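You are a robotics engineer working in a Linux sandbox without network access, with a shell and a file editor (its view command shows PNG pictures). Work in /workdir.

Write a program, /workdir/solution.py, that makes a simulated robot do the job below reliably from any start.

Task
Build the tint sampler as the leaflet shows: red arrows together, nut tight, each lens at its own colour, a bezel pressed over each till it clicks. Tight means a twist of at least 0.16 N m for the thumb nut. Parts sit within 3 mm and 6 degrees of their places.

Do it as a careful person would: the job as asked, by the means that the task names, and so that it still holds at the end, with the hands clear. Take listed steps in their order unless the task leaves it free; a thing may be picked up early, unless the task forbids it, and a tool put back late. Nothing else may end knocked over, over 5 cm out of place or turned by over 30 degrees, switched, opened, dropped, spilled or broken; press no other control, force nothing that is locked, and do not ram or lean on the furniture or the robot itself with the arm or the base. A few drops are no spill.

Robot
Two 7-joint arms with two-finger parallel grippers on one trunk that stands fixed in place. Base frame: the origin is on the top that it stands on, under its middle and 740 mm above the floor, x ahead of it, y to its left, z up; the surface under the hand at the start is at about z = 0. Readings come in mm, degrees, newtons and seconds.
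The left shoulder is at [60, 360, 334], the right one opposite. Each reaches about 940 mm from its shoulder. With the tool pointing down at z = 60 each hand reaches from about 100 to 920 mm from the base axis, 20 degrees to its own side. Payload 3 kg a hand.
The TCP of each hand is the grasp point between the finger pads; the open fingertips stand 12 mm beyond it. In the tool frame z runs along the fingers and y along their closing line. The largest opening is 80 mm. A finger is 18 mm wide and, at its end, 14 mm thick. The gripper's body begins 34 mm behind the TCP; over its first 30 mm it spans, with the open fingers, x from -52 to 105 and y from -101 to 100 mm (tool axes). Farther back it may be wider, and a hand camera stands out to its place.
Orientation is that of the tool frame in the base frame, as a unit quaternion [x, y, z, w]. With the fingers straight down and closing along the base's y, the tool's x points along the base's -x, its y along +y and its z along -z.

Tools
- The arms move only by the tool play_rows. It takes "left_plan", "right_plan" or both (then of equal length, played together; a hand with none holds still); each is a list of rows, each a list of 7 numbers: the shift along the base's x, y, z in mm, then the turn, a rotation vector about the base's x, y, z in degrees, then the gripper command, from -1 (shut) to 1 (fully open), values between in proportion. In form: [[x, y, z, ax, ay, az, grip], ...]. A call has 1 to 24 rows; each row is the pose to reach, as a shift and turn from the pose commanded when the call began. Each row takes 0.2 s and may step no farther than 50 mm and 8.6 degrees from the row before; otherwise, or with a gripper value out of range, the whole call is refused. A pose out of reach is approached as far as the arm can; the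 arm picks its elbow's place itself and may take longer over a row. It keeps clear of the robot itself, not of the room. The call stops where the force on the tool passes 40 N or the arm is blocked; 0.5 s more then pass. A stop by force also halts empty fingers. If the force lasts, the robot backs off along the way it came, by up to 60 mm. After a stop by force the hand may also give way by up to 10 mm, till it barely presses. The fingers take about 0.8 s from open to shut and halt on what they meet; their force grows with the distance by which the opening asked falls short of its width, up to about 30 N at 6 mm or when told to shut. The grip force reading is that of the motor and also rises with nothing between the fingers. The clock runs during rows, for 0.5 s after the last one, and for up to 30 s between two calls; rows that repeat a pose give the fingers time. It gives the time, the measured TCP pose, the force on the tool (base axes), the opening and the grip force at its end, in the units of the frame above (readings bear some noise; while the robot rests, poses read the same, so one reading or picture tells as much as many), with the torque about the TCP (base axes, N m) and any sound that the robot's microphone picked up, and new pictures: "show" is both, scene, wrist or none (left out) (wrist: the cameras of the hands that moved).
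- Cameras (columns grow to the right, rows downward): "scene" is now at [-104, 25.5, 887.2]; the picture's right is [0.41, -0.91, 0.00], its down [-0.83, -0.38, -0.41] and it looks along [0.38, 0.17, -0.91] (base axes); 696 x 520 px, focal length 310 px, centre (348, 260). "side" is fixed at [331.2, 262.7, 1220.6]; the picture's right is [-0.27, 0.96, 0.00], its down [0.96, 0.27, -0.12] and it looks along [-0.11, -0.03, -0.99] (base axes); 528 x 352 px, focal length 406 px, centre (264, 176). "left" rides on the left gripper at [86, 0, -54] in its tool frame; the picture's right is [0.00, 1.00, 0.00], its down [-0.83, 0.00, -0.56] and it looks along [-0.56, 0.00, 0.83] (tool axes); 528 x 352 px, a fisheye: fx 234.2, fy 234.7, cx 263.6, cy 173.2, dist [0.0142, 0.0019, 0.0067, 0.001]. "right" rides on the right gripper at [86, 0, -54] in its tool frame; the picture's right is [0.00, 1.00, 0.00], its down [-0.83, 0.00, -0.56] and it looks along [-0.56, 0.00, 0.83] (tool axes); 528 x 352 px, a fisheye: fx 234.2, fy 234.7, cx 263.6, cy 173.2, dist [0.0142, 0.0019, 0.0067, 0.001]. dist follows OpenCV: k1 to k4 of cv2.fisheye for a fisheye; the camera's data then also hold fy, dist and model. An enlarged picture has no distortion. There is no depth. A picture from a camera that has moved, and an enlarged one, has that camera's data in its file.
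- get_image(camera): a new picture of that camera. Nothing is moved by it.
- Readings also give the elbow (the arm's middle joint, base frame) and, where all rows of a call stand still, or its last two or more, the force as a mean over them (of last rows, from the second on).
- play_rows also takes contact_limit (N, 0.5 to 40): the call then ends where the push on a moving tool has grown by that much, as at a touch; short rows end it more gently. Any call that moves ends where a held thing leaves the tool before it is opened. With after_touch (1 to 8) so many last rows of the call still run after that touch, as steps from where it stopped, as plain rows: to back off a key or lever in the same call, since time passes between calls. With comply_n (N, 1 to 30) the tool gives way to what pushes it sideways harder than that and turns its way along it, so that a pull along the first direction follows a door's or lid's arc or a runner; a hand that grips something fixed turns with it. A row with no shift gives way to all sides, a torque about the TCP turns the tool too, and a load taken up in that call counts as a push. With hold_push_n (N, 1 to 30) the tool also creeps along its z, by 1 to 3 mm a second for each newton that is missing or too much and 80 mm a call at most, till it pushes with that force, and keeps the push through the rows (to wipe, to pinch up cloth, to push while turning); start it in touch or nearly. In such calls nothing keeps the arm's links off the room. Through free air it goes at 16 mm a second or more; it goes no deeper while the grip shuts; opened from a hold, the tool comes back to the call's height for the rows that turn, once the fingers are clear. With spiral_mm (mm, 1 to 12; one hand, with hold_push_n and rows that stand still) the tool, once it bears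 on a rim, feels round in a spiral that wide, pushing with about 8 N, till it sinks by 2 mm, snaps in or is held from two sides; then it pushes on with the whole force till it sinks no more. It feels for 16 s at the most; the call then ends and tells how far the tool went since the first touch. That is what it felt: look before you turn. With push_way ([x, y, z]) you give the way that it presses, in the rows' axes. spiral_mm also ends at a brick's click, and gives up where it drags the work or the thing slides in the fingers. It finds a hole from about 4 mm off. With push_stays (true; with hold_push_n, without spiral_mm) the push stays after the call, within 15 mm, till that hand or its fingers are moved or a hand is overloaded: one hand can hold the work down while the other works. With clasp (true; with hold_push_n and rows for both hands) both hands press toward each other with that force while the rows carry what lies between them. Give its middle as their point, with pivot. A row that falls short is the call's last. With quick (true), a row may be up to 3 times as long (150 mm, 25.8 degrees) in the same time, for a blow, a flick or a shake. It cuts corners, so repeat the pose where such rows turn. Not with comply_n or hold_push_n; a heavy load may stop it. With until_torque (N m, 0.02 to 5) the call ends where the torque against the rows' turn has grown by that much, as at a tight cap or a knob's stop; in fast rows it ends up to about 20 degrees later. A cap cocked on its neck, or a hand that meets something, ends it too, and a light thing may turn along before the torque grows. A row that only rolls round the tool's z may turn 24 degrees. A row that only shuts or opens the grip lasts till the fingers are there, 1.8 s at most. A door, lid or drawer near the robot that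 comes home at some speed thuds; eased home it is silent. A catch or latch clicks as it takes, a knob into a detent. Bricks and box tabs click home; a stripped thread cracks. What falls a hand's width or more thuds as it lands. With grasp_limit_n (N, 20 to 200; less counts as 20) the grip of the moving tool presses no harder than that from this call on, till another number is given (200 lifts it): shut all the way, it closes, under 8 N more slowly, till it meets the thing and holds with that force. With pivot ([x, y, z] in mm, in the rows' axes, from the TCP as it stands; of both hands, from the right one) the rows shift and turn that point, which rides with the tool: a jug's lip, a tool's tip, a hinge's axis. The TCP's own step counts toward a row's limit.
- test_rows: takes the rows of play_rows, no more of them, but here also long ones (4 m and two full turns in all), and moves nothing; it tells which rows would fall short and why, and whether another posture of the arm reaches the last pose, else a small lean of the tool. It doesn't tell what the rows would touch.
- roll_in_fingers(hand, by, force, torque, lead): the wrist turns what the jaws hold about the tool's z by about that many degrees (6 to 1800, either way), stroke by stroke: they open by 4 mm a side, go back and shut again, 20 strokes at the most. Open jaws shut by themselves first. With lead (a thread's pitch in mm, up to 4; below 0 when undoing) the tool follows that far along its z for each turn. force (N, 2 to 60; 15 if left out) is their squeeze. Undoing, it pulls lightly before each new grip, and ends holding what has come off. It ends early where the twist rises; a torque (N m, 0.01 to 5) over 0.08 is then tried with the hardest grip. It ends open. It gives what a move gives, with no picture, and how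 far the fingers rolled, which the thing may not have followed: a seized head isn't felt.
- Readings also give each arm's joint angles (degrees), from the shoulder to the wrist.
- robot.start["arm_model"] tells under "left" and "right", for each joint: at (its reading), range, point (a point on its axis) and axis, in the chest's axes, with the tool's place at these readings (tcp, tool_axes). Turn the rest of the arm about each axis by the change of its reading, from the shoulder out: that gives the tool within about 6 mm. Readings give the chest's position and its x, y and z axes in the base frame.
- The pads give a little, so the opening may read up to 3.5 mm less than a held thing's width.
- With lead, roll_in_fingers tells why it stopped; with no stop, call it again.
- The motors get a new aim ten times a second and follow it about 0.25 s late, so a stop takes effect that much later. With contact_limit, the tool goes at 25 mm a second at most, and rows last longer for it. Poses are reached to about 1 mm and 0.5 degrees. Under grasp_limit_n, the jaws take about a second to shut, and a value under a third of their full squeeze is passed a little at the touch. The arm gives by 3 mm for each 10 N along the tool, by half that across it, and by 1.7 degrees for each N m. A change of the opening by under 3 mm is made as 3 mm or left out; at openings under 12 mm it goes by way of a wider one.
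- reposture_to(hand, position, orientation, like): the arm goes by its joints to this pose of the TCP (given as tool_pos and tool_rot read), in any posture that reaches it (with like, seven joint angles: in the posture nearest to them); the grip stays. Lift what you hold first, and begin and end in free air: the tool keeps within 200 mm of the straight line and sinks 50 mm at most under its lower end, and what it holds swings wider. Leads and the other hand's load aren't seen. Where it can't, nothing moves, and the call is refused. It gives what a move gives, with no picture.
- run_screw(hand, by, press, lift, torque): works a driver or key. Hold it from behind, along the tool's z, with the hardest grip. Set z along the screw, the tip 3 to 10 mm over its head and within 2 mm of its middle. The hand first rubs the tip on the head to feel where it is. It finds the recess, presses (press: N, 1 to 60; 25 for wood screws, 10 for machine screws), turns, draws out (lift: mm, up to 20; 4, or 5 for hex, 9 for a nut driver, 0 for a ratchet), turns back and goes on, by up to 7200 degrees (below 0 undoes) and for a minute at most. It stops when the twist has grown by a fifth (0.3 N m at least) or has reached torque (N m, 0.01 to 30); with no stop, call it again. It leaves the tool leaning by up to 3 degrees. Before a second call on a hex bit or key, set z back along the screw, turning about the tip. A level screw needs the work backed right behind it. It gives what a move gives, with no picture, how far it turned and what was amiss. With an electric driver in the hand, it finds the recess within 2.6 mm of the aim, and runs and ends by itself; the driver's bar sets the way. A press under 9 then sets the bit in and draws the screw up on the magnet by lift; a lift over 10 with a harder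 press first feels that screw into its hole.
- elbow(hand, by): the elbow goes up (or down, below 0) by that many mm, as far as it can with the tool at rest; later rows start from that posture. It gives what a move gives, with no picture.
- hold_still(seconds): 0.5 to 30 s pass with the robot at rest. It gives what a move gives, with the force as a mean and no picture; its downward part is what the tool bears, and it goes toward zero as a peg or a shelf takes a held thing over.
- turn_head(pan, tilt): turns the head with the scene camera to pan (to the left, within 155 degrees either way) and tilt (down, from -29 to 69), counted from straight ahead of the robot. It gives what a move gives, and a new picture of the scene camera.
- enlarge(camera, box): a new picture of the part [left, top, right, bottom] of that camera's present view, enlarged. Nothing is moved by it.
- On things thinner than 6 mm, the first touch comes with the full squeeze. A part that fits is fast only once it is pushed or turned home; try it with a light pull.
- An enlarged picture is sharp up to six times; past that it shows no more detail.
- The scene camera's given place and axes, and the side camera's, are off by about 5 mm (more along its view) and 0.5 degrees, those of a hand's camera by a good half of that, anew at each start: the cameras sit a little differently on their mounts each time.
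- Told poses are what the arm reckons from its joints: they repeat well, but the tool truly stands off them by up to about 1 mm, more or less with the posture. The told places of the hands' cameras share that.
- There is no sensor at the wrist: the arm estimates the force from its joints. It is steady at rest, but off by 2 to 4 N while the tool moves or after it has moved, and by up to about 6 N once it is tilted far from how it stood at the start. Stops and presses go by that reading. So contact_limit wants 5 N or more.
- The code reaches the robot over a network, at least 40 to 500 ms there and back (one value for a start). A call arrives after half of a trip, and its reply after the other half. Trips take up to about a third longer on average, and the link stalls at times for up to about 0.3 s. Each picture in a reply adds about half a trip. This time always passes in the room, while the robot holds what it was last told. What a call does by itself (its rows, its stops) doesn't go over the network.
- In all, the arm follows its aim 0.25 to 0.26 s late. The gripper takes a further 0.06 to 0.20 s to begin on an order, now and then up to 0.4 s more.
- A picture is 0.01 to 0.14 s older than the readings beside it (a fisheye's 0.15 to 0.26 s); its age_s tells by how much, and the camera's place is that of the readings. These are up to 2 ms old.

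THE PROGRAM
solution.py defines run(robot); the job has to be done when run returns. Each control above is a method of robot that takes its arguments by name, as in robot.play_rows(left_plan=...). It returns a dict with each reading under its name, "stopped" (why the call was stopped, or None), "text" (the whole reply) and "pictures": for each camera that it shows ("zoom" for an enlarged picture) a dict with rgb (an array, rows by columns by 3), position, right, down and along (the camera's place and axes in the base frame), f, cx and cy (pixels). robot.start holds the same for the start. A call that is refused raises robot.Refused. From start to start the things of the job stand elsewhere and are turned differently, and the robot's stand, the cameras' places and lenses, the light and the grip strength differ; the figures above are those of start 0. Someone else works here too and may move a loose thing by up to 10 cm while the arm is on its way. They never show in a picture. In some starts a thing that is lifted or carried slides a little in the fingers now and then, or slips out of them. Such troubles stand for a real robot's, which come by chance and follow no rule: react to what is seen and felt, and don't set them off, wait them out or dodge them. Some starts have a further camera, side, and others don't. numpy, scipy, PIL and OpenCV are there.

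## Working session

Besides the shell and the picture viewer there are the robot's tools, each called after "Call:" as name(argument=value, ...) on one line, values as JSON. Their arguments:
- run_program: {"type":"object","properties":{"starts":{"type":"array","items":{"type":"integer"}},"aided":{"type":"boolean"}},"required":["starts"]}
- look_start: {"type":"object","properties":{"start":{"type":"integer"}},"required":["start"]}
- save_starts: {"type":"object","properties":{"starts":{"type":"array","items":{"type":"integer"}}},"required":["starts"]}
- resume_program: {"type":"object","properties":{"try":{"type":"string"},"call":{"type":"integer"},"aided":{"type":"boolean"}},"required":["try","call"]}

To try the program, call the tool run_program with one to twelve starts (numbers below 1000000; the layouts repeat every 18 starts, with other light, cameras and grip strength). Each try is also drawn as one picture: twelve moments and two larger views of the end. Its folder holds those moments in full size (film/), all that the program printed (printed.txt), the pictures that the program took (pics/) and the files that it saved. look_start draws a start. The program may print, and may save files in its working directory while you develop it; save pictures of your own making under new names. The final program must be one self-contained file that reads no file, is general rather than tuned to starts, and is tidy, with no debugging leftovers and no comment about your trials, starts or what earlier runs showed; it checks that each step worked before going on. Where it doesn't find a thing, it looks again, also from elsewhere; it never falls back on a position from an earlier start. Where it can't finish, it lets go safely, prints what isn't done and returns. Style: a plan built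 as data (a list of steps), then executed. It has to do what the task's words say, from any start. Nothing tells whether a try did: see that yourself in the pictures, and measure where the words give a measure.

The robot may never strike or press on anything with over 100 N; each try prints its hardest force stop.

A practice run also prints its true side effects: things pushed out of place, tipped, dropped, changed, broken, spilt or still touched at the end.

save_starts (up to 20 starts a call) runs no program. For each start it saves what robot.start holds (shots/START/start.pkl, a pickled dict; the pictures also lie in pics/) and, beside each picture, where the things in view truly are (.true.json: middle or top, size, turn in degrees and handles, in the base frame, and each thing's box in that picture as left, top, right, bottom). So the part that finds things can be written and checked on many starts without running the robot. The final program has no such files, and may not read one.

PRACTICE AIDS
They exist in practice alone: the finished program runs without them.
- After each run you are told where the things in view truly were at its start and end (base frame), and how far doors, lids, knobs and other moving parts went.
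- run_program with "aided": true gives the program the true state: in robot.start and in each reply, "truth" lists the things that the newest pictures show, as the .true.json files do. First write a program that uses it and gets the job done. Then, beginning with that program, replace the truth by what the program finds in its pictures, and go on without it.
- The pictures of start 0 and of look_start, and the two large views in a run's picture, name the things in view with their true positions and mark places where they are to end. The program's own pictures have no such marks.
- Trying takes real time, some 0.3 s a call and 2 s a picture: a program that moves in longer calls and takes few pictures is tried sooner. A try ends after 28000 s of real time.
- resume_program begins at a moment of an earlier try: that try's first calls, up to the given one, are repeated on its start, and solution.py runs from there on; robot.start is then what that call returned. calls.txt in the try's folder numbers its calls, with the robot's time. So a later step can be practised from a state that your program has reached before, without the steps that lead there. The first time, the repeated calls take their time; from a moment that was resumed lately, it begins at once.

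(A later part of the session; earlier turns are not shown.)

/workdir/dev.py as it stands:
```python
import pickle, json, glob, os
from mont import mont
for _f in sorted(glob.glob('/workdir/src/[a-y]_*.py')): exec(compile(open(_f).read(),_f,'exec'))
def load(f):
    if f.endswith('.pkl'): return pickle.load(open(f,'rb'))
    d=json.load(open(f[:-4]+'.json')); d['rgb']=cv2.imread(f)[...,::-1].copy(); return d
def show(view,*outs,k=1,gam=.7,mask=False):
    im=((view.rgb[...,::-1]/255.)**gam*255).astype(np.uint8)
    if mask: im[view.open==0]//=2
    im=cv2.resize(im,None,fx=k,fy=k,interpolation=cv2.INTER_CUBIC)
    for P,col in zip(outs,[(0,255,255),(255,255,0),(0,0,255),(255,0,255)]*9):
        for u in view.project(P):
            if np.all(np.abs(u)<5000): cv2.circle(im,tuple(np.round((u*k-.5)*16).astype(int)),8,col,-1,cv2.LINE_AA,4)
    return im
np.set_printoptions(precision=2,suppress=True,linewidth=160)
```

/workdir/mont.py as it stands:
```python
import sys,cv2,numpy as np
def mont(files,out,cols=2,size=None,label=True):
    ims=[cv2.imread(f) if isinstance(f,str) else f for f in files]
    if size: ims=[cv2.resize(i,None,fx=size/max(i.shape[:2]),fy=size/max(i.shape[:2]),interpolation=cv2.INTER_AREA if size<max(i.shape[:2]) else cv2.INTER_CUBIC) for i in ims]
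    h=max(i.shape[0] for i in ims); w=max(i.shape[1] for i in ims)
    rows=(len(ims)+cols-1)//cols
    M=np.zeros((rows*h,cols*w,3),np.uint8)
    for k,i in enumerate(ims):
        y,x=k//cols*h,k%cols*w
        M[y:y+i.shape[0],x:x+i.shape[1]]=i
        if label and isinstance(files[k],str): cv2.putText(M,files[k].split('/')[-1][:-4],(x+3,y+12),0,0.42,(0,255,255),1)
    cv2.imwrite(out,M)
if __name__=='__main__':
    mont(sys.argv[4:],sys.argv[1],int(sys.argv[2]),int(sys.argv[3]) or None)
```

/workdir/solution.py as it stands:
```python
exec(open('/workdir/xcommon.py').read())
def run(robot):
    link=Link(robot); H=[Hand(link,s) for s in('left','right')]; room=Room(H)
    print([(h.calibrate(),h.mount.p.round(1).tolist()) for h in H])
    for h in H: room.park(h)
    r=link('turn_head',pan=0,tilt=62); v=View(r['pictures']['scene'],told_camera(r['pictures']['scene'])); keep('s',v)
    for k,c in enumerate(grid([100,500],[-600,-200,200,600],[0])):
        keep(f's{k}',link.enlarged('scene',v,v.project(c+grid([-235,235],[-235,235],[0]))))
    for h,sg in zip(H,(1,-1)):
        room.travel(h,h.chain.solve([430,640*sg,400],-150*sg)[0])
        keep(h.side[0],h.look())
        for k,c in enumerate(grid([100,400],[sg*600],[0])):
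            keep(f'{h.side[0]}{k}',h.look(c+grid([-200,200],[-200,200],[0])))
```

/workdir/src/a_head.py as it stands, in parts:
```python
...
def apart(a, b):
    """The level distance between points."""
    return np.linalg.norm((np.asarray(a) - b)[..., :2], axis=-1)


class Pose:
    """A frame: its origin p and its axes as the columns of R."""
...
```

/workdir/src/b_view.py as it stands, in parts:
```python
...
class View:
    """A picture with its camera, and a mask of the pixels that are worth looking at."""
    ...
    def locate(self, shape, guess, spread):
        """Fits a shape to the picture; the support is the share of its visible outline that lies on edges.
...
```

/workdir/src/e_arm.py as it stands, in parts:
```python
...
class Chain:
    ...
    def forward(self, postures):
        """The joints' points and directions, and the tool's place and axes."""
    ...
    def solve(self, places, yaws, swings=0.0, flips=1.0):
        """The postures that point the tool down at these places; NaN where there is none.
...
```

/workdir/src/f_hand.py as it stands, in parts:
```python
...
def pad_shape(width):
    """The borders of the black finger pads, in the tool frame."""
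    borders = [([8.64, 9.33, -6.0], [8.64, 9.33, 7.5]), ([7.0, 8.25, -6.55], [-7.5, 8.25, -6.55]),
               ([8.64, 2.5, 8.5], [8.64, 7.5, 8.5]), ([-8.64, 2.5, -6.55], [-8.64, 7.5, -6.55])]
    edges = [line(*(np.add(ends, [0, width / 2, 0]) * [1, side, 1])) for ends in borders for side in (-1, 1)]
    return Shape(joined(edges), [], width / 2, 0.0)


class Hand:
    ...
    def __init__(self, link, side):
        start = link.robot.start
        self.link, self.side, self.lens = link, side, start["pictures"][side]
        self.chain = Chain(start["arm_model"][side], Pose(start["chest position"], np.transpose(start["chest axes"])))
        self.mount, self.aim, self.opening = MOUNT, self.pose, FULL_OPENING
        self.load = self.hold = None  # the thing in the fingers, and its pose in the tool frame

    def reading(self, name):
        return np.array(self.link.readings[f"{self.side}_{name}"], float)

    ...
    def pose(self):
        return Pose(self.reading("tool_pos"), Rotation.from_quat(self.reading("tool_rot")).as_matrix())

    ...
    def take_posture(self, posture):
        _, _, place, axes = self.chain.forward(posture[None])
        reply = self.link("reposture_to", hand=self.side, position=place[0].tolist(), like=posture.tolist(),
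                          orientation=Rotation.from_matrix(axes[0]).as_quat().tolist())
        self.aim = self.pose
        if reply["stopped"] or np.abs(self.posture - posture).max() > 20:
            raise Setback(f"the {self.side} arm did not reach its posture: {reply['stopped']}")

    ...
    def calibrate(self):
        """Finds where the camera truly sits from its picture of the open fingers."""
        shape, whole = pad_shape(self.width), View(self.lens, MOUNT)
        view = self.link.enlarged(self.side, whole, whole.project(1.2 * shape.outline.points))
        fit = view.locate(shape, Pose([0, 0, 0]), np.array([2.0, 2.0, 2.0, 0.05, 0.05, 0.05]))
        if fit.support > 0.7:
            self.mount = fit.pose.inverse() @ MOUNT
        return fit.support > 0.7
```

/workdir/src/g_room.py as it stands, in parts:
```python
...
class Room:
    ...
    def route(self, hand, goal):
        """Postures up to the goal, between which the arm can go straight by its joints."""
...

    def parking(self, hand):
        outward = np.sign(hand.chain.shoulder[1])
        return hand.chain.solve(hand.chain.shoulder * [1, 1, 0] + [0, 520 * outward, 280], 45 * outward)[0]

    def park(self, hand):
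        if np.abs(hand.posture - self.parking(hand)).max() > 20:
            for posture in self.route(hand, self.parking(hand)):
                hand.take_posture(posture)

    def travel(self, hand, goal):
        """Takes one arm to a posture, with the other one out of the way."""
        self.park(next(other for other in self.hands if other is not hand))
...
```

Call:
run_program(starts=[18,19,20,21,22,23,24,25,26])

```text
start 18: the program crashed; ended at 4 s after 3 calls; force stops 0; side effects: none; picture: runs/020_start18/film.png
truly, at the start (base frame, mm): sampler foot middle [290.0, 230.0, 29.0], turned -90.0 degrees; lens wheel middle [211.0, 591.0, 12.0], turned 141.0 degrees; tinted lens disc middle [246.0, -30.0, 23.0], turned -88.0 degrees; tinted lens disc middle [180.0, -105.0, 23.0], turned -90.0 degrees; tinted lens disc middle [253.0, -179.0, 23.0], turned -91.0 degrees; tinted lens disc middle [174.0, 32.0, 23.0], turned -85.0 degrees; tinted lens disc middle [180.0, -182.0, 23.0], turned -93.0 degrees; tinted lens disc middle [253.0, -105.0, 23.0], turned -90.0 degrees; tinted lens disc middle [185.0, -39.0, 23.0], turned -85.0 degrees; tinted lens disc middle [247.0, 43.0, 23.0], turned -94.0 degrees; thumb nut middle [442.0, 387.0, 8.0], turned 170.0 degrees; bezel ring middle [74.0, 219.0, 5.0], turned 114.0 degrees; bezel ring middle [424.0, -31.0, 5.0], turned -93.0 degrees; bezel ring middle [103.0, 67.0, 5.0], turned 49.0 degrees; bezel ring middle [399.0, -243.0, 5.0], turned 168.0 degrees; bezel ring middle [417.0, -120.0, 5.0], turned 24.0 degrees
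truly, at the end (base frame, mm): sampler foot middle [290.0, 230.0, 29.0], turned -90.0 degrees; lens wheel middle [211.0, 591.0, 12.0], turned 141.0 degrees; tinted lens disc middle [246.0, -30.0, 23.0], turned -88.0 degrees; tinted lens disc middle [180.0, -105.0, 23.0], turned -90.0 degrees; tinted lens disc middle [253.0, -179.0, 23.0], turned -91.0 degrees; tinted lens disc middle [174.0, 32.0, 23.0], turned -85.0 degrees; tinted lens disc middle [180.0, -182.0, 23.0], turned -93.0 degrees; tinted lens disc middle [253.0, -105.0, 23.0], turned -90.0 degrees; tinted lens disc middle [185.0, -39.0, 23.0], turned -85.0 degrees; tinted lens disc middle [247.0, 43.0, 23.0], turned -94.0 degrees; thumb nut middle [442.0, 387.0, 8.0], turned 170.0 degrees; bezel ring middle [74.0, 219.0, 5.0], turned 114.0 degrees; bezel ring middle [424.0, -31.0, 5.0], turned -93.0 degrees; bezel ring middle [103.0, 67.0, 5.0], turned 49.0 degrees; bezel ring middle [399.0, -243.0, 5.0], turned 168.0 degrees; bezel ring middle [417.0, -120.0, 5.0], turned 24.0 degrees
[(True, [84.6, -2.5, -54.4]), (True, [86.1, -1.1, -58.8])]
Traceback (most recent call last):
  File "solution.py", line 5, in run
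    for h in H: room.park(h)
                ~~~~~~~~~^^^
  File "/workdir/src/g_room.py", line 143, in park
    hand.take_posture(posture)
    ~~~~~~~~~~~~~~~~~^^^^^^^^^
  File "/workdir/src/f_hand.py", line 107, in take_posture
    raise Setback(f"the {self.side} arm did not reach its posture: {reply['stopped']}")
dev.Setback: the left arm did not reach its posture: None

start 19: the program crashed; ended at 8 s after 4 calls; force stops 0; side effects: none; picture: runs/020_start19/film.png
truly, at the start (base frame, mm): sampler foot middle [383.0, 177.0, 29.0], turned -90.0 degrees; lens wheel middle [375.0, 586.0, 12.0], turned 61.0 degrees; tinted lens disc middle [300.0, -85.0, 23.0], turned -90.0 degrees; tinted lens disc middle [230.0, -155.0, 23.0], turned -90.0 degrees; tinted lens disc middle [300.0, -225.0, 23.0], turned -90.0 degrees; tinted lens disc middle [230.0, -15.0, 23.0], turned -90.0 degrees; tinted lens disc middle [228.0, -230.0, 23.0], turned -81.0 degrees; tinted lens disc middle [300.0, -155.0, 23.0], turned -90.0 degrees; tinted lens disc middle [237.0, -90.0, 23.0], turned -95.0 degrees; tinted lens disc middle [300.0, -15.0, 23.0], turned -90.0 degrees; thumb nut middle [423.0, 365.0, 8.0], turned -12.0 degrees; bezel ring middle [449.0, 6.0, 5.0], turned -89.0 degrees; bezel ring middle [168.0, 59.0, 5.0], turned -162.0 degrees; bezel ring middle [634.0, -235.0, 5.0], turned -143.0 degrees; bezel ring middle [93.0, -97.0, 5.0], turned -17.0 degrees; bezel ring middle [482.0, -117.0, 5.0], turned 136.0 degrees
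truly, at the end (base frame, mm): sampler foot middle [383.0, 177.0, 29.0], turned -90.0 degrees; lens wheel middle [375.0, 586.0, 12.0], turned 61.0 degrees; tinted lens disc middle [300.0, -85.0, 23.0], turned -90.0 degrees; tinted lens disc middle [230.0, -155.0, 23.0], turned -90.0 degrees; tinted lens disc middle [300.0, -225.0, 23.0], turned -90.0 degrees; tinted lens disc middle [230.0, -15.0, 23.0], turned -90.0 degrees; tinted lens disc middle [228.0, -230.0, 23.0], turned -81.0 degrees; tinted lens disc middle [300.0, -155.0, 23.0], turned -90.0 degrees; tinted lens disc middle [237.0, -90.0, 23.0], turned -95.0 degrees; tinted lens disc middle [300.0, -15.0, 23.0], turned -90.0 degrees; thumb nut middle [423.0, 365.0, 8.0], turned -12.0 degrees; bezel ring middle [449.0, 6.0, 5.0], turned -89.0 degrees; bezel ring middle [168.0, 59.0, 5.0], turned -162.0 degrees; bezel ring middle [634.0, -235.0, 5.0], turned -143.0 degrees; bezel ring middle [93.0, -97.0, 5.0], turned -17.0 degrees; bezel ring middle [482.0, -117.0, 5.0], turned 136.0 degrees
[(True, [87.6, -0.6, -53.7]), (True, [83.6, -0.2, -55.9])]
Traceback (most recent call last):
  File "solution.py", line 5, in run
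    for h in H: room.park(h)
                ~~~~~~~~~^^^
  File "/workdir/src/g_room.py", line 143, in park
    hand.take_posture(posture)
    ~~~~~~~~~~~~~~~~~^^^^^^^^^
  File "/workdir/src/f_hand.py", line 107, in take_posture
    raise Setback(f"the {self.side} arm did not reach its posture: {reply['stopped']}")
dev.Setback: the left arm did not reach its posture: None

start 20: the program ran to its end; ended at 28 s after 24 calls; force stops 0; side effects: none; picture: runs/020_start20/film.png
truly, at the start (base frame, mm): sampler foot middle [340.0, 180.0, 29.0], turned -90.0 degrees; lens wheel middle [403.0, 507.0, 12.0], turned 179.0 degrees; tinted lens disc middle [300.0, -85.0, 23.0], turned -90.0 degrees; tinted lens disc middle [227.0, -151.0, 23.0], turned -88.0 degrees; tinted lens disc middle [301.0, -226.0, 23.0], turned -88.0 degrees; tinted lens disc middle [238.0, -11.0, 23.0], turned -113.0 degrees; tinted lens disc middle [227.0, -228.0, 23.0], turned -94.0 degrees; tinted lens disc middle [296.0, -158.0, 23.0], turned -81.0 degrees; tinted lens disc middle [230.0, -85.0, 23.0], turned -99.0 degrees; tinted lens disc middle [300.0, -15.0, 23.0], turned -90.0 degrees; thumb nut middle [455.0, 336.0, 8.0], turned -85.0 degrees; bezel ring middle [399.0, 6.0, 5.0], turned -5.0 degrees; bezel ring middle [129.0, 68.0, 5.0], turned -114.0 degrees; bezel ring middle [401.0, -324.0, 5.0], turned 94.0 degrees; bezel ring middle [399.0, -107.0, 5.0], turned 165.0 degrees; bezel ring middle [490.0, -15.0, 5.0], turned 155.0 degrees
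truly, at the end (base frame, mm): sampler foot middle [340.0, 180.0, 29.0], turned -90.0 degrees; lens wheel middle [403.0, 507.0, 12.0], turned 179.0 degrees; tinted lens disc middle [300.0, -85.0, 23.0], turned -90.0 degrees; tinted lens disc middle [227.0, -151.0, 23.0], turned -88.0 degrees; tinted lens disc middle [301.0, -226.0, 23.0], turned -88.0 degrees; tinted lens disc middle [238.0, -11.0, 23.0], turned -113.0 degrees; tinted lens disc middle [227.0, -228.0, 23.0], turned -94.0 degrees; tinted lens disc middle [296.0, -158.0, 23.0], turned -81.0 degrees; tinted lens disc middle [230.0, -85.0, 23.0], turned -99.0 degrees; tinted lens disc middle [300.0, -15.0, 23.0], turned -90.0 degrees; thumb nut middle [455.0, 336.0, 8.0], turned -85.0 degrees; bezel ring middle [399.0, 6.0, 5.0], turned -5.0 degrees; bezel ring middle [129.0, 68.0, 5.0], turned -114.0 degrees; bezel ring middle [401.0, -324.0, 5.0], turned 94.0 degrees; bezel ring middle [399.0, -107.0, 5.0], turned 165.0 degrees; bezel ring middle [490.0, -15.0, 5.0], turned 155.0 degrees
[(True, [81.4, 2.6, -50.5]), (True, [84.2, 1.1, -53.1])]

start 21: the program crashed; ended at 6 s after 4 calls; force stops 0; side effects: none; picture: runs/020_start21/film.png
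truly, at the start (base frame, mm): sampler foot middle [340.0, 180.0, 29.0], turned -90.0 degrees; lens wheel middle [262.0, 570.0, 12.0], turned 131.0 degrees; tinted lens disc middle [293.0, -89.0, 23.0], turned -94.0 degrees; tinted lens disc middle [230.0, -155.0, 23.0], turned -90.0 degrees; tinted lens disc middle [300.0, -225.0, 23.0], turned -90.0 degrees; tinted lens disc middle [236.0, -16.0, 23.0], turned -87.0 degrees; tinted lens disc middle [230.0, -225.0, 23.0], turned -90.0 degrees; tinted lens disc middle [308.0, -148.0, 23.0], turned -90.0 degrees; tinted lens disc middle [230.0, -85.0, 23.0], turned -90.0 degrees; tinted lens disc middle [294.0, -23.0, 23.0], turned -93.0 degrees; thumb nut middle [499.0, 396.0, 8.0], turned -46.0 degrees; bezel ring middle [385.0, -328.0, 5.0], turned 53.0 degrees; bezel ring middle [99.0, 175.0, 5.0], turned 147.0 degrees; bezel ring middle [490.0, -354.0, 5.0], turned -98.0 degrees; bezel ring middle [116.0, -160.0, 5.0], turned -95.0 degrees; bezel ring middle [416.0, -11.0, 5.0], turned 13.0 degrees
truly, at the end (base frame, mm): sampler foot middle [340.0, 180.0, 29.0], turned -90.0 degrees; lens wheel middle [262.0, 570.0, 12.0], turned 131.0 degrees; tinted lens disc middle [293.0, -89.0, 23.0], turned -94.0 degrees; tinted lens disc middle [230.0, -155.0, 23.0], turned -90.0 degrees; tinted lens disc middle [300.0, -225.0, 23.0], turned -90.0 degrees; tinted lens disc middle [236.0, -16.0, 23.0], turned -87.0 degrees; tinted lens disc middle [230.0, -225.0, 23.0], turned -90.0 degrees; tinted lens disc middle [308.0, -148.0, 23.0], turned -90.0 degrees; tinted lens disc middle [230.0, -85.0, 23.0], turned -90.0 degrees; tinted lens disc middle [294.0, -23.0, 23.0], turned -93.0 degrees; thumb nut middle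 [499.0, 396.0, 8.0], turned -46.0 degrees; bezel ring middle [385.0, -328.0, 5.0], turned 53.0 degrees; bezel ring middle [99.0, 175.0, 5.0], turned 147.0 degrees; bezel ring middle [490.0, -354.0, 5.0], turned -98.0 degrees; bezel ring middle [116.0, -160.0, 5.0], turned -95.0 degrees; bezel ring middle [416.0, -11.0, 5.0], turned 13.0 degrees
[(True, [88.0, -2.0, -54.7]), (True, [87.3, -5.4, -53.8])]
Traceback (most recent call last):
  File "solution.py", line 5, in run
    for h in H: room.park(h)
                ~~~~~~~~~^^^
  File "/workdir/src/g_room.py", line 143, in park
    hand.take_posture(posture)
    ~~~~~~~~~~~~~~~~~^^^^^^^^^
  File "/workdir/src/f_hand.py", line 107, in take_posture
    raise Setback(f"the {self.side} arm did not reach its posture: {reply['stopped']}")
dev.Setback: the left arm did not reach its posture: None

start 22: the program crashed; ended at 10 s after 6 calls; force stops 0; side effects: none; picture: runs/020_start22/film.png
truly, at the start (base frame, mm): sampler foot middle [340.0, 180.0, 29.0], turned -90.0 degrees; lens wheel middle [263.0, 585.0, 12.0], turned -98.0 degrees; tinted lens disc middle [300.0, -85.0, 23.0], turned -90.0 degrees; tinted lens disc middle [227.0, -153.0, 23.0], turned -80.0 degrees; tinted lens disc middle [303.0, -230.0, 23.0], turned -97.0 degrees; tinted lens disc middle [236.0, -10.0, 23.0], turned -85.0 degrees; tinted lens disc middle [230.0, -225.0, 23.0], turned -90.0 degrees; tinted lens disc middle [305.0, -154.0, 23.0], turned -97.0 degrees; tinted lens disc middle [234.0, -91.0, 23.0], turned -92.0 degrees; tinted lens disc middle [296.0, -8.0, 23.0], turned -86.0 degrees; thumb nut middle [333.0, 392.0, 8.0], turned 131.0 degrees; bezel ring middle [355.0, -367.0, 5.0], turned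 36.0 degrees; bezel ring middle [112.0, 82.0, 5.0], turned -118.0 degrees; bezel ring middle [658.0, -192.0, 5.0], turned -105.0 degrees; bezel ring middle [381.0, -235.0, 5.0], turned -115.0 degrees; bezel ring middle [394.0, -1.0, 5.0], turned 47.0 degrees
truly, at the end (base frame, mm): sampler foot middle [340.0, 180.0, 29.0], turned -90.0 degrees; lens wheel middle [263.0, 585.0, 12.0], turned -98.0 degrees; tinted lens disc middle [300.0, -85.0, 23.0], turned -90.0 degrees; tinted lens disc middle [227.0, -153.0, 23.0], turned -80.0 degrees; tinted lens disc middle [303.0, -230.0, 23.0], turned -97.0 degrees; tinted lens disc middle [236.0, -10.0, 23.0], turned -85.0 degrees; tinted lens disc middle [230.0, -225.0, 23.0], turned -90.0 degrees; tinted lens disc middle [305.0, -154.0, 23.0], turned -97.0 degrees; tinted lens disc middle [234.0, -91.0, 23.0], turned -92.0 degrees; tinted lens disc middle [296.0, -8.0, 23.0], turned -86.0 degrees; thumb nut middle [333.0, 392.0, 8.0], turned 131.0 degrees; bezel ring middle [355.0, -367.0, 5.0], turned 36.0 degrees; bezel ring middle [112.0, 82.0, 5.0], turned -118.0 degrees; bezel ring middle [658.0, -192.0, 5.0], turned -105.0 degrees; bezel ring middle [381.0, -235.0, 5.0], turned -115.0 degrees; bezel ring middle [394.0, -1.0, 5.0], turned 47.0 degrees
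[(True, [86.8, -4.4, -54.3]), (True, [84.8, 0.2, -59.6])]
Traceback (most recent call last):
  File "solution.py", line 5, in run
    for h in H: room.park(h)
                ~~~~~~~~~^^^
  File "/workdir/src/g_room.py", line 143, in park
    hand.take_posture(posture)
    ~~~~~~~~~~~~~~~~~^^^^^^^^^
  File "/workdir/src/f_hand.py", line 107, in take_posture
    raise Setback(f"the {self.side} arm did not reach its posture: {reply['stopped']}")
dev.Setback: the right arm did not reach its posture: None

start 23: the program crashed; ended at 6 s after 4 calls; force stops 0; side effects: none; picture: runs/020_start23/film.png
truly, at the start (base frame, mm): sampler foot middle [362.0, 161.0, 29.0], turned -93.0 degrees; lens wheel middle [317.0, 513.0, 12.0], turned -170.0 degrees; tinted lens disc middle [294.0, -83.0, 23.0], turned -96.0 degrees; tinted lens disc middle [231.0, -158.0, 23.0], turned -95.0 degrees; tinted lens disc middle [296.0, -220.0, 23.0], turned -89.0 degrees; tinted lens disc middle [230.0, -15.0, 23.0], turned -90.0 degrees; tinted lens disc middle [225.0, -229.0, 23.0], turned -90.0 degrees; tinted lens disc middle [300.0, -155.0, 23.0], turned -90.0 degrees; tinted lens disc middle [230.0, -85.0, 23.0], turned -90.0 degrees; tinted lens disc middle [296.0, -18.0, 23.0], turned -89.0 degrees; thumb nut middle [415.0, 344.0, 8.0], turned -40.0 degrees; bezel ring middle [123.0, -99.0, 5.0], turned -69.0 degrees; bezel ring middle [116.0, 167.0, 5.0], turned -168.0 degrees; bezel ring middle [370.0, -44.0, 5.0], turned -175.0 degrees; bezel ring middle [577.0, -223.0, 5.0], turned -63.0 degrees; bezel ring middle [450.0, -38.0, 5.0], turned 171.0 degrees
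truly, at the end (base frame, mm): sampler foot middle [362.0, 161.0, 29.0], turned -93.0 degrees; lens wheel middle [317.0, 513.0, 12.0], turned -170.0 degrees; tinted lens disc middle [294.0, -83.0, 23.0], turned -96.0 degrees; tinted lens disc middle [231.0, -158.0, 23.0], turned -95.0 degrees; tinted lens disc middle [296.0, -220.0, 23.0], turned -89.0 degrees; tinted lens disc middle [230.0, -15.0, 23.0], turned -90.0 degrees; tinted lens disc middle [225.0, -229.0, 23.0], turned -90.0 degrees; tinted lens disc middle [300.0, -155.0, 23.0], turned -90.0 degrees; tinted lens disc middle [230.0, -85.0, 23.0], turned -90.0 degrees; tinted lens disc middle [296.0, -18.0, 23.0], turned -89.0 degrees; thumb nut middle [415.0, 344.0, 8.0], turned -40.0 degrees; bezel ring middle [123.0, -99.0, 5.0], turned -69.0 degrees; bezel ring middle [116.0, 167.0, 5.0], turned -168.0 degrees; bezel ring middle [370.0, -44.0, 5.0], turned -175.0 degrees; bezel ring middle [577.0, -223.0, 5.0], turned -63.0 degrees; bezel ring middle [450.0, -38.0, 5.0], turned 171.0 degrees
[(True, [85.2, 2.5, -57.4]), (True, [86.8, -0.0, -58.5])]
Traceback (most recent call last):
  File "solution.py", line 5, in run
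    for h in H: room.park(h)
                ~~~~~~~~~^^^
  File "/workdir/src/g_room.py", line 143, in park
    hand.take_posture(posture)
    ~~~~~~~~~~~~~~~~~^^^^^^^^^
  File "/workdir/src/f_hand.py", line 107, in take_posture
    raise Setback(f"the {self.side} arm did not reach its posture: {reply['stopped']}")
dev.Setback: the left arm did not reach its posture: None

start 24: the program crashed; ended at 6 s after 4 calls; force stops 0; side effects: none; picture: runs/020_start24/film.png
truly, at the start (base frame, mm): sampler foot middle [340.0, 180.0, 29.0], turned -90.0 degrees; lens wheel middle [342.0, 540.0, 12.0], turned 104.0 degrees; tinted lens disc middle [307.0, -87.0, 23.0], turned -86.0 degrees; tinted lens disc middle [231.0, -148.0, 23.0], turned -94.0 degrees; tinted lens disc middle [300.0, -225.0, 23.0], turned -90.0 degrees; tinted lens disc middle [231.0, -17.0, 23.0], turned -96.0 degrees; tinted lens disc middle [231.0, -226.0, 23.0], turned -94.0 degrees; tinted lens disc middle [295.0, -152.0, 23.0], turned -89.0 degrees; tinted lens disc middle [230.0, -85.0, 23.0], turned -90.0 degrees; tinted lens disc middle [295.0, -18.0, 23.0], turned -98.0 degrees; thumb nut middle [518.0, 292.0, 8.0], turned 105.0 degrees; bezel ring middle [541.0, -62.0, 5.0], turned -129.0 degrees; bezel ring middle [386.0, -87.0, 5.0], turned -90.0 degrees; bezel ring middle [457.0, -246.0, 5.0], turned -69.0 degrees; bezel ring middle [347.0, -302.0, 5.0], turned -107.0 degrees; bezel ring middle [427.0, -1.0, 5.0], turned 142.0 degrees
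truly, at the end (base frame, mm): sampler foot middle [340.0, 180.0, 29.0], turned -90.0 degrees; lens wheel middle [342.0, 540.0, 12.0], turned 104.0 degrees; tinted lens disc middle [307.0, -87.0, 23.0], turned -86.0 degrees; tinted lens disc middle [231.0, -148.0, 23.0], turned -94.0 degrees; tinted lens disc middle [300.0, -225.0, 23.0], turned -90.0 degrees; tinted lens disc middle [231.0, -17.0, 23.0], turned -96.0 degrees; tinted lens disc middle [231.0, -226.0, 23.0], turned -94.0 degrees; tinted lens disc middle [295.0, -152.0, 23.0], turned -89.0 degrees; tinted lens disc middle [230.0, -85.0, 23.0], turned -90.0 degrees; tinted lens disc middle [295.0, -18.0, 23.0], turned -98.0 degrees; thumb nut middle [518.0, 292.0, 8.0], turned 105.0 degrees; bezel ring middle [541.0, -62.0, 5.0], turned -129.0 degrees; bezel ring middle [386.0, -87.0, 5.0], turned -90.0 degrees; bezel ring middle [457.0, -246.0, 5.0], turned -69.0 degrees; bezel ring middle [347.0, -302.0, 5.0], turned -107.0 degrees; bezel ring middle [427.0, -1.0, 5.0], turned 142.0 degrees
[(True, [88.0, 1.5, -54.2]), (True, [83.6, -1.5, -49.7])]
Traceback (most recent call last):
  File "solution.py", line 5, in run
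    for h in H: room.park(h)
                ~~~~~~~~~^^^
  File "/workdir/src/g_room.py", line 143, in park
    hand.take_posture(posture)
    ~~~~~~~~~~~~~~~~~^^^^^^^^^
  File "/workdir/src/f_hand.py", line 107, in take_posture
    raise Setback(f"the {self.side} arm did not reach its posture: {reply['stopped']}")
dev.Setback: the left arm did not reach its posture: None

start 25: the program crashed; ended at 6 s after 4 calls; force stops 0; side effects: none; picture: runs/020_start25/film.png
truly, at the start (base frame, mm): sampler foot middle [393.0, 170.0, 29.0], turned 90.0 degrees; lens wheel middle [273.0, 562.0, 12.0], turned 17.0 degrees; tinted lens disc middle [295.0, -79.0, 23.0], turned -89.0 degrees; tinted lens disc middle [238.0, -149.0, 23.0], turned -86.0 degrees; tinted lens disc middle [300.0, -225.0, 23.0], turned -90.0 degrees; tinted lens disc middle [234.0, -10.0, 23.0], turned -95.0 degrees; tinted lens disc middle [234.0, -226.0, 23.0], turned -105.0 degrees; tinted lens disc middle [306.0, -152.0, 23.0], turned -92.0 degrees; tinted lens disc middle [223.0, -86.0, 23.0], turned -89.0 degrees; tinted lens disc middle [305.0, -14.0, 23.0], turned -88.0 degrees; thumb nut middle [489.0, 484.0, 8.0], turned 23.0 degrees; bezel ring middle [375.0, 0.0, 5.0], turned -90.0 degrees; bezel ring middle [195.0, 184.0, 5.0], turned 103.0 degrees; bezel ring middle [412.0, -90.0, 5.0], turned 119.0 degrees; bezel ring middle [94.0, -165.0, 5.0], turned 93.0 degrees; bezel ring middle [629.0, -211.0, 5.0], turned -156.0 degrees
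truly, at the end (base frame, mm): sampler foot middle [393.0, 170.0, 29.0], turned 90.0 degrees; lens wheel middle [273.0, 562.0, 12.0], turned 17.0 degrees; tinted lens disc middle [295.0, -79.0, 23.0], turned -89.0 degrees; tinted lens disc middle [238.0, -149.0, 23.0], turned -86.0 degrees; tinted lens disc middle [300.0, -225.0, 23.0], turned -90.0 degrees; tinted lens disc middle [234.0, -10.0, 23.0], turned -95.0 degrees; tinted lens disc middle [234.0, -226.0, 23.0], turned -105.0 degrees; tinted lens disc middle [306.0, -152.0, 23.0], turned -92.0 degrees; tinted lens disc middle [223.0, -86.0, 23.0], turned -89.0 degrees; tinted lens disc middle [305.0, -14.0, 23.0], turned -88.0 degrees; thumb nut middle [489.0, 484.0, 8.0], turned 23.0 degrees; bezel ring middle [375.0, 0.0, 5.0], turned -90.0 degrees; bezel ring middle [195.0, 184.0, 5.0], turned 103.0 degrees; bezel ring middle [412.0, -90.0, 5.0], turned 119.0 degrees; bezel ring middle [94.0, -165.0, 5.0], turned 93.0 degrees; bezel ring middle [629.0, -211.0, 5.0], turned -156.0 degrees
[(True, [86.7, -0.0, -53.1]), (False, [86.2, 0.0, -53.8])]
Traceback (most recent call last):
  File "solution.py", line 5, in run
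    for h in H: room.park(h)
                ~~~~~~~~~^^^
  File "/workdir/src/g_room.py", line 143, in park
    hand.take_posture(posture)
    ~~~~~~~~~~~~~~~~~^^^^^^^^^
  File "/workdir/src/f_hand.py", line 107, in take_posture
    raise Setback(f"the {self.side} arm did not reach its posture: {reply['stopped']}")
dev.Setback: the left arm did not reach its posture: None

start 26: the program crashed; ended at 10 s after 5 calls; force stops 0; side effects: none; picture: runs/020_start26/film.png
truly, at the start (base frame, mm): sampler foot middle [248.0, 257.0, 29.0], turned -91.0 degrees; lens wheel middle [178.0, 681.0, 12.0], turned 8.0 degrees; tinted lens disc middle [205.0, 8.0, 23.0], turned -95.0 degrees; tinted lens disc middle [140.0, -62.0, 23.0], turned -96.0 degrees; tinted lens disc middle [200.0, -125.0, 23.0], turned -90.0 degrees; tinted lens disc middle [124.0, 77.0, 23.0], turned -86.0 degrees; tinted lens disc middle [126.0, -123.0, 23.0], turned -90.0 degrees; tinted lens disc middle [205.0, -61.0, 23.0], turned -85.0 degrees; tinted lens disc middle [130.0, 15.0, 23.0], turned -90.0 degrees; tinted lens disc middle [196.0, 79.0, 23.0], turned -99.0 degrees; thumb nut middle [274.0, 473.0, 8.0], turned 99.0 degrees; bezel ring middle [423.0, 54.0, 5.0], turned -24.0 degrees; bezel ring middle [254.0, -19.0, 5.0], turned 93.0 degrees; bezel ring middle [-32.0, 162.0, 5.0], turned -119.0 degrees; bezel ring middle [288.0, -110.0, 5.0], turned -87.0 degrees; bezel ring middle [334.0, -30.0, 5.0], turned -77.0 degrees
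truly, at the end (base frame, mm): sampler foot middle [248.0, 257.0, 29.0], turned -91.0 degrees; lens wheel middle [178.0, 681.0, 12.0], turned 8.0 degrees; tinted lens disc middle [205.0, 8.0, 23.0], turned -95.0 degrees; tinted lens disc middle [140.0, -62.0, 23.0], turned -96.0 degrees; tinted lens disc middle [200.0, -125.0, 23.0], turned -90.0 degrees; tinted lens disc middle [124.0, 77.0, 23.0], turned -86.0 degrees; tinted lens disc middle [126.0, -123.0, 23.0], turned -90.0 degrees; tinted lens disc middle [205.0, -61.0, 23.0], turned -85.0 degrees; tinted lens disc middle [130.0, 15.0, 23.0], turned -90.0 degrees; tinted lens disc middle [196.0, 79.0, 23.0], turned -99.0 degrees; thumb nut middle [274.0, 473.0, 8.0], turned 99.0 degrees; bezel ring middle [423.0, 54.0, 5.0], turned -24.0 degrees; bezel ring middle [254.0, -19.0, 5.0], turned 93.0 degrees; bezel ring middle [-32.0, 162.0, 5.0], turned -119.0 degrees; bezel ring middle [288.0, -110.0, 5.0], turned -87.0 degrees; bezel ring middle [334.0, -30.0, 5.0], turned -77.0 degrees
[(False, [86.2, 0.0, -53.8]), (True, [88.0, 0.8, -57.7])]
Traceback (most recent call last):
  File "solution.py", line 5, in run
    for h in H: room.park(h)
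                ~~~~~~~~~^^^
  File "/workdir/src/g_room.py", line 143, in park
    hand.take_posture(posture)
    ~~~~~~~~~~~~~~~~~^^^^^^^^^
  File "/workdir/src/f_hand.py", line 107, in take_posture
    raise Setback(f"the {self.side} arm did not reach its posture: {reply['stopped']}")
dev.Setback: the right arm did not reach its posture: None
```

```bash
cd /workdir; cat > t1.py <<'E'
from dev import *
ims=[]
for f in sorted(glob.glob('runs/020_*/pics/00[12]_zoom.png')):
    v=View(load(f),MOUNT); sh=pad_shape(80); o=[]
    for sp in (2,3,4):
        fit=v.locate(sh,Pose([0,0,0]),np.array([sp,sp,sp,.05,.05,.05])); o.append(f'{fit.pose.p} {fit.support:.2f}')
    print(f[9:16],*o)
    if fit.support<.95 or '25' in f or '26' in f: ims.append(show(v,fit.pose(sh.outline.points),k=1.5)[200:600])
mont(ims,'v/a.png',2)
E
python3 t1.py
```

```text
start18 [1.58 2.54 0.63] 0.99 [1.59 2.55 0.63] 1.00 [1.59 2.55 0.63] 1.00
start18 [0.15 1.08 4.96] 0.82 [0.1  1.05 5.  ] 0.80 [0.09 1.05 5.01] 0.79
start19 [-1.51  0.6  -0.09] 1.00 [-1.52  0.6  -0.09] 1.00 [-1.52  0.6  -0.09] 1.00
start19 [2.51 0.24 2.18] 0.99 [2.52 0.24 2.18] 0.99 [2.53 0.24 2.18] 0.97
start20 [ 4.77 -2.65 -3.25] 0.93 [ 4.8  -2.65 -3.27] 0.93 [ 4.81 -2.65 -3.28] 0.94
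start20 [ 2.03 -1.07 -0.66] 0.96 [ 2.04 -1.07 -0.66] 0.96 [ 2.04 -1.07 -0.66] 0.96
start21 [-1.93  1.99  0.91] 1.00 [-1.93  1.99  0.91] 1.00 [-1.94  1.99  0.91] 1.00
start21 [-1.19  5.37  0.01] 0.86 [-1.19  5.37  0.02] 0.86 [-1.2   5.38  0.02] 0.86
start22 [-0.65  4.41  0.55] 1.00 [-0.65  4.42  0.55] 1.00 [-0.65  4.42  0.55] 1.00
start22 [ 1.41 -0.25  5.81] 0.86 [ 1.41 -0.25  5.82] 0.86 [ 1.41 -0.25  5.82] 0.86
start23 [ 0.9  -2.49  3.64] 0.99 [ 0.9  -2.5   3.65] 0.99 [ 0.9  -2.5   3.65] 0.99
start23 [-0.73  0.04  4.71] 0.74 [-0.85  0.02  4.69] 0.79 [-0.92  0.01  4.63] 0.78
start24 [-1.73 -1.5   0.3 ] 0.99 [-1.74 -1.5   0.31] 0.99 [-1.74 -1.5   0.31] 0.99
start24 [ 2.66  1.54 -4.14] 0.96 [ 2.68  1.55 -4.15] 0.97 [ 2.69  1.55 -4.16] 0.97
start25 [-0.57  0.01 -0.63] 0.92 [-0.57  0.01 -0.64] 0.92 [-0.57  0.01 -0.64] 0.92
start25 [1.72 2.89 0.28] 0.68 [1.73 2.9  0.28] 0.68 [1.73 2.9  0.28] 0.68
start26 [-1.98  2.07  1.93] 0.73 [-2.05  2.03  1.97] 0.71 [-2.02  2.05  1.95] 0.71
start26 [-1.94 -0.8   3.92] 0.75 [-1.95 -0.8   3.93] 0.75 [-1.95 -0.8   3.93] 0.75
```

View /workdir/v/a.png

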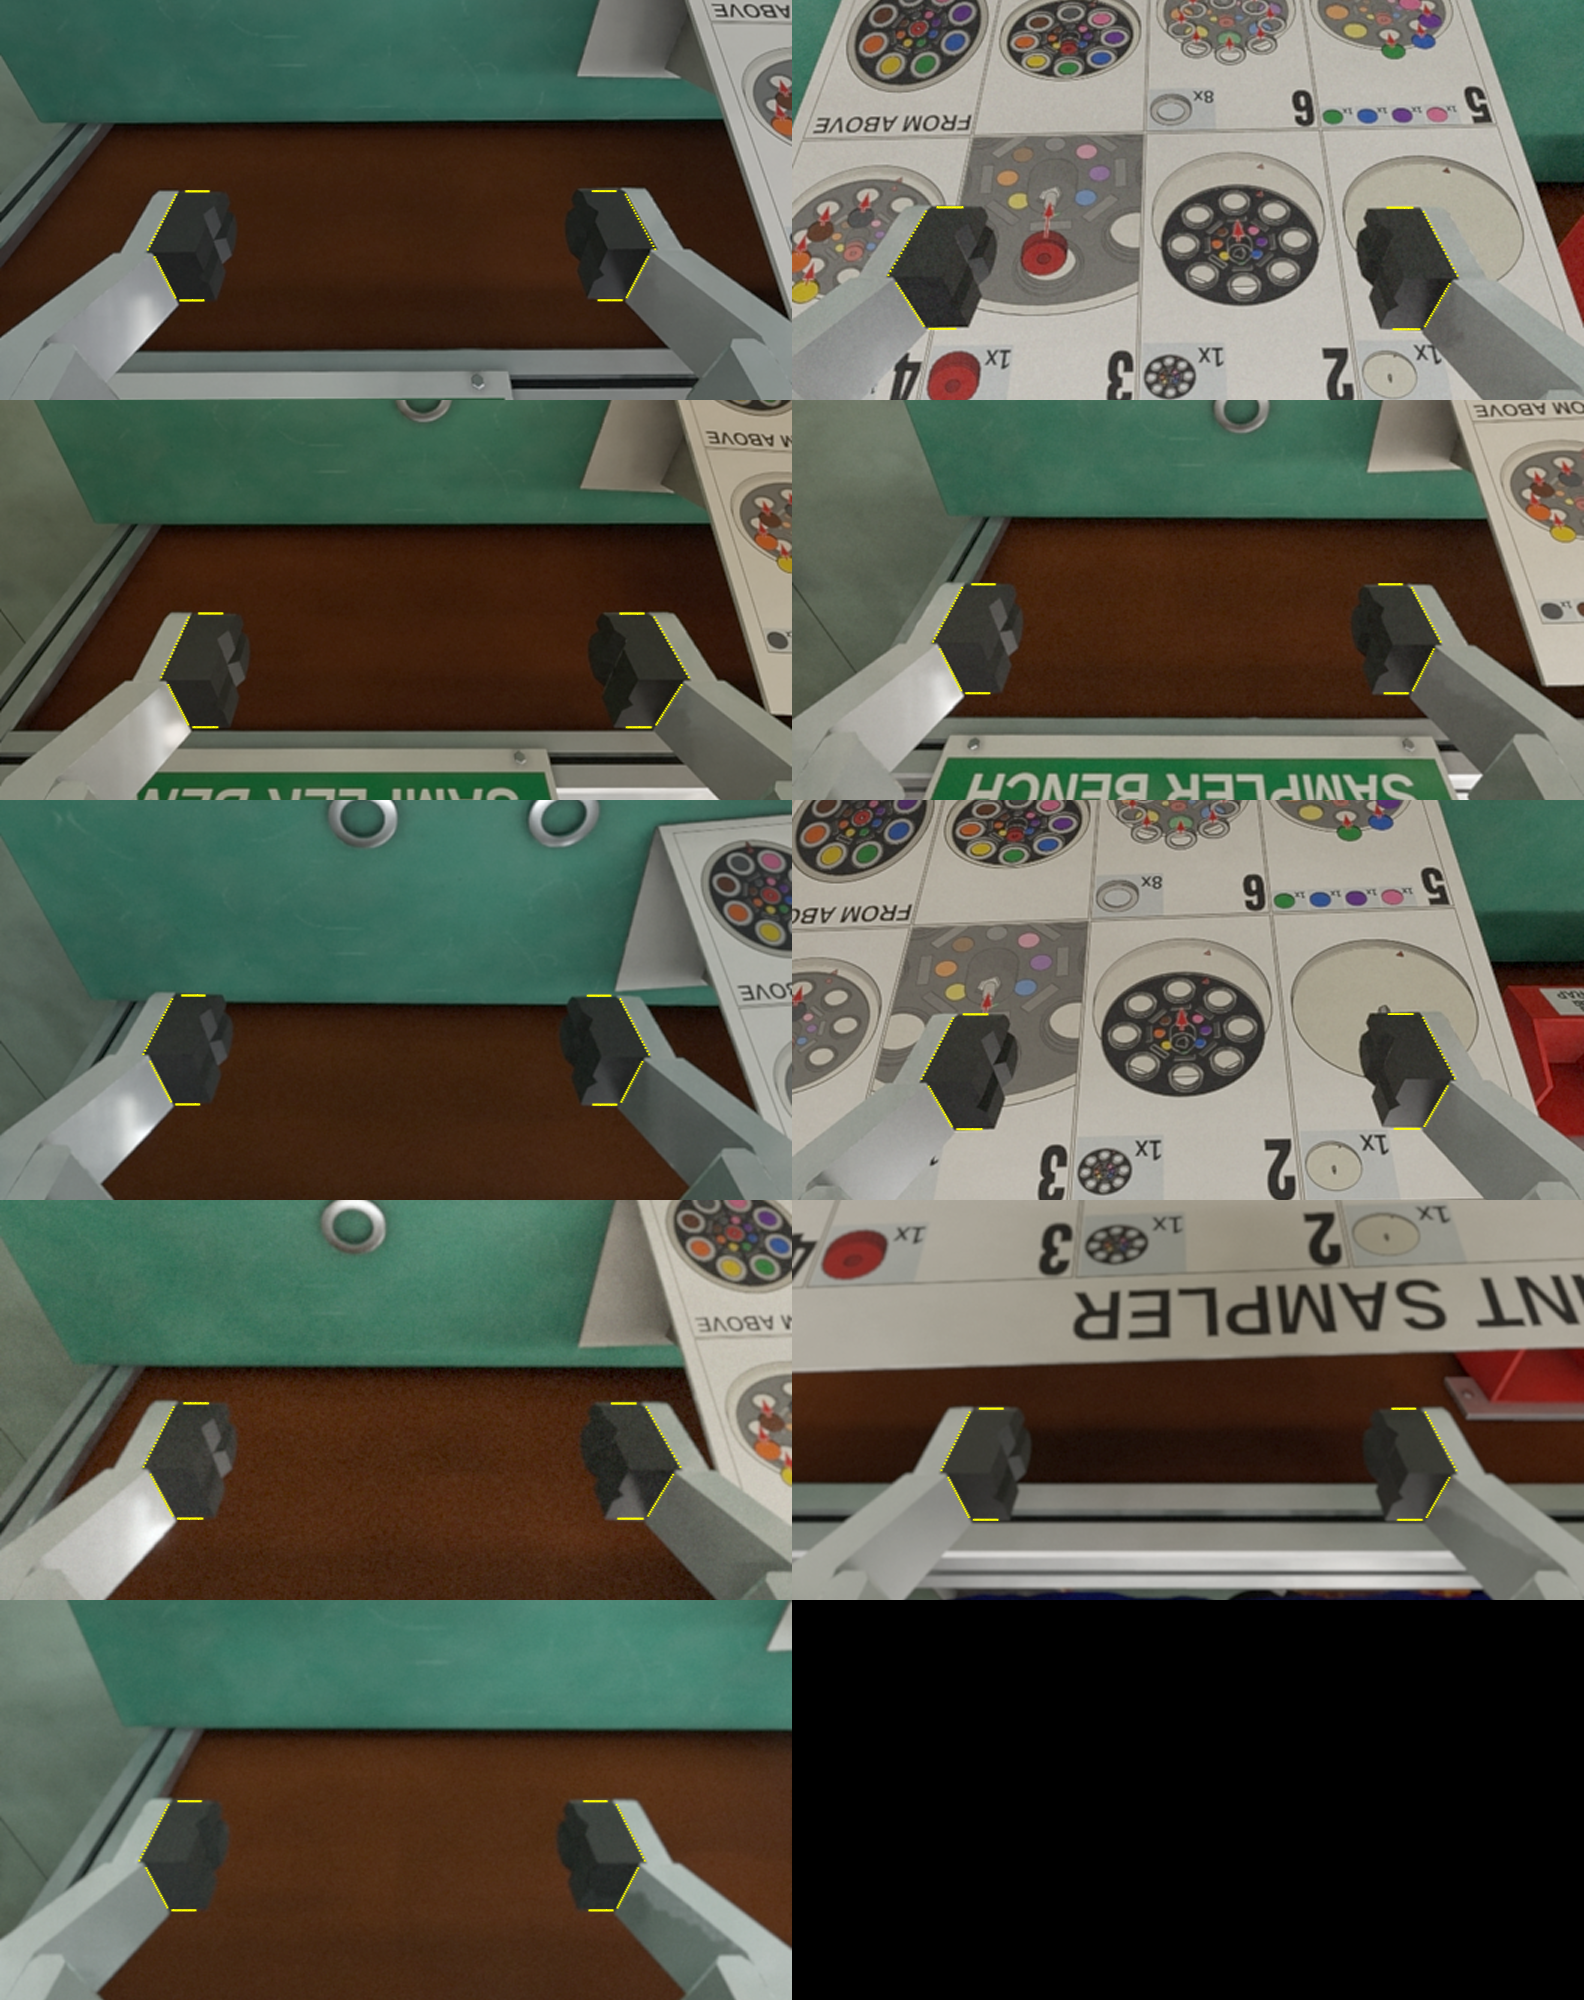

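```bash
cd /workdir; python3 - <<'E'
s=open('src/f_hand.py').read()
s=s.replace('''        _, _, place, axes = self.chain.forward(posture[None])
''','''        points, _, place, axes = self.chain.forward(posture[None])
''')
s=s.replace('''np.abs(self.posture - posture).max() > 20:''','''np.linalg.norm(self.reading("elbow") - points[0, 3]) > 60:''')
s=s.replace('np.array([2.0, 2.0, 2.0, 0.05, 0.05, 0.05])','np.array([3.0, 3.0, 3.0, 0.05, 0.05, 0.05])').replace('fit.support > 0.7','fit.support > 0.6')
open('src/f_hand.py','w').write(s)
s=open('src/g_room.py').read()
s=s.replace('''    def parking(self, hand):
        outward = np.sign(hand.chain.shoulder[1])
        return hand.chain.solve(hand.chain.shoulder * [1, 1, 0] + [0, 520 * outward, 280], 45 * outward)[0]

    def park(self, hand):
        if np.abs(hand.posture - self.parking(hand)).max() > 20:
            for posture in self.route(hand, self.parking(hand)):
                hand.take_posture(posture)
''','''    def park(self, hand):
        """Puts an arm away at its own side."""
        place = hand.chain.shoulder * [1, 1, 0] + [0, 580 * hand.outward, 270]
        if apart(hand.pose.p, place) > 20:
            for posture in self.route(hand, hand.chain.solve(place, 0.0)[0]):
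                hand.take_posture(posture)
''')
open('src/g_room.py','w').write(s)
s=open('src/f_hand.py').read()
s=s.replace('''        self.mount, self.aim''','''        self.outward = np.sign(self.chain.shoulder[1])
        self.mount, self.aim''')
open('src/f_hand.py','w').write(s)
s=open('solution.py').read()
s=s.replace('''    print([(h.calibrate(),h.mount.p.round(1).tolist()) for h in H])
    for h in H: room.park(h)
''','''    for h in H: room.park(h)
    print([(h.calibrate(),h.mount.p.round(1).tolist()) for h in H])
''')
open('solution.py','w').write(s)
E
rm -rf runs/020_start{18,19,21,22,23,24,25,26}
```

```text
(no output)
```

Call:
run_program(starts=[18])

```text
start 18: the program ran to its end; ended at 28 s after 23 calls; force stops 0; side effects: none; picture: runs/021_start18/film.png
truly, at the start (base frame, mm): sampler foot middle [290.0, 230.0, 29.0], turned -90.0 degrees; lens wheel middle [211.0, 591.0, 12.0], turned 141.0 degrees; tinted lens disc middle [246.0, -30.0, 23.0], turned -88.0 degrees; tinted lens disc middle [180.0, -105.0, 23.0], turned -90.0 degrees; tinted lens disc middle [253.0, -179.0, 23.0], turned -91.0 degrees; tinted lens disc middle [174.0, 32.0, 23.0], turned -85.0 degrees; tinted lens disc middle [180.0, -182.0, 23.0], turned -93.0 degrees; tinted lens disc middle [253.0, -105.0, 23.0], turned -90.0 degrees; tinted lens disc middle [185.0, -39.0, 23.0], turned -85.0 degrees; tinted lens disc middle [247.0, 43.0, 23.0], turned -94.0 degrees; thumb nut middle [442.0, 387.0, 8.0], turned 170.0 degrees; bezel ring middle [74.0, 219.0, 5.0], turned 114.0 degrees; bezel ring middle [424.0, -31.0, 5.0], turned -93.0 degrees; bezel ring middle [103.0, 67.0, 5.0], turned 49.0 degrees; bezel ring middle [399.0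, -243.0, 5.0], turned 168.0 degrees; bezel ring middle [417.0, -120.0, 5.0], turned 24.0 degrees
truly, at the end (base frame, mm): sampler foot middle [290.0, 230.0, 29.0], turned -90.0 degrees; lens wheel middle [211.0, 591.0, 12.0], turned 141.0 degrees; tinted lens disc middle [246.0, -30.0, 23.0], turned -88.0 degrees; tinted lens disc middle [180.0, -105.0, 23.0], turned -90.0 degrees; tinted lens disc middle [253.0, -179.0, 23.0], turned -91.0 degrees; tinted lens disc middle [174.0, 32.0, 23.0], turned -85.0 degrees; tinted lens disc middle [180.0, -182.0, 23.0], turned -93.0 degrees; tinted lens disc middle [253.0, -105.0, 23.0], turned -90.0 degrees; tinted lens disc middle [185.0, -39.0, 23.0], turned -85.0 degrees; tinted lens disc middle [247.0, 43.0, 23.0], turned -94.0 degrees; thumb nut middle [442.0, 387.0, 8.0], turned 170.0 degrees; bezel ring middle [74.0, 219.0, 5.0], turned 114.0 degrees; bezel ring middle [424.0, -31.0, 5.0], turned -93.0 degrees; bezel ring middle [103.0, 67.0, 5.0], turned 49.0 degrees; bezel ring middle [399.0, -243.0, 5.0], turned 168.0 degrees; bezel ring middle [417.0, -120.0, 5.0], turned 24.0 degrees
[(True, [84.6, -2.5, -54.4]), (True, [86.4, -1.0, -58.8])]
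```

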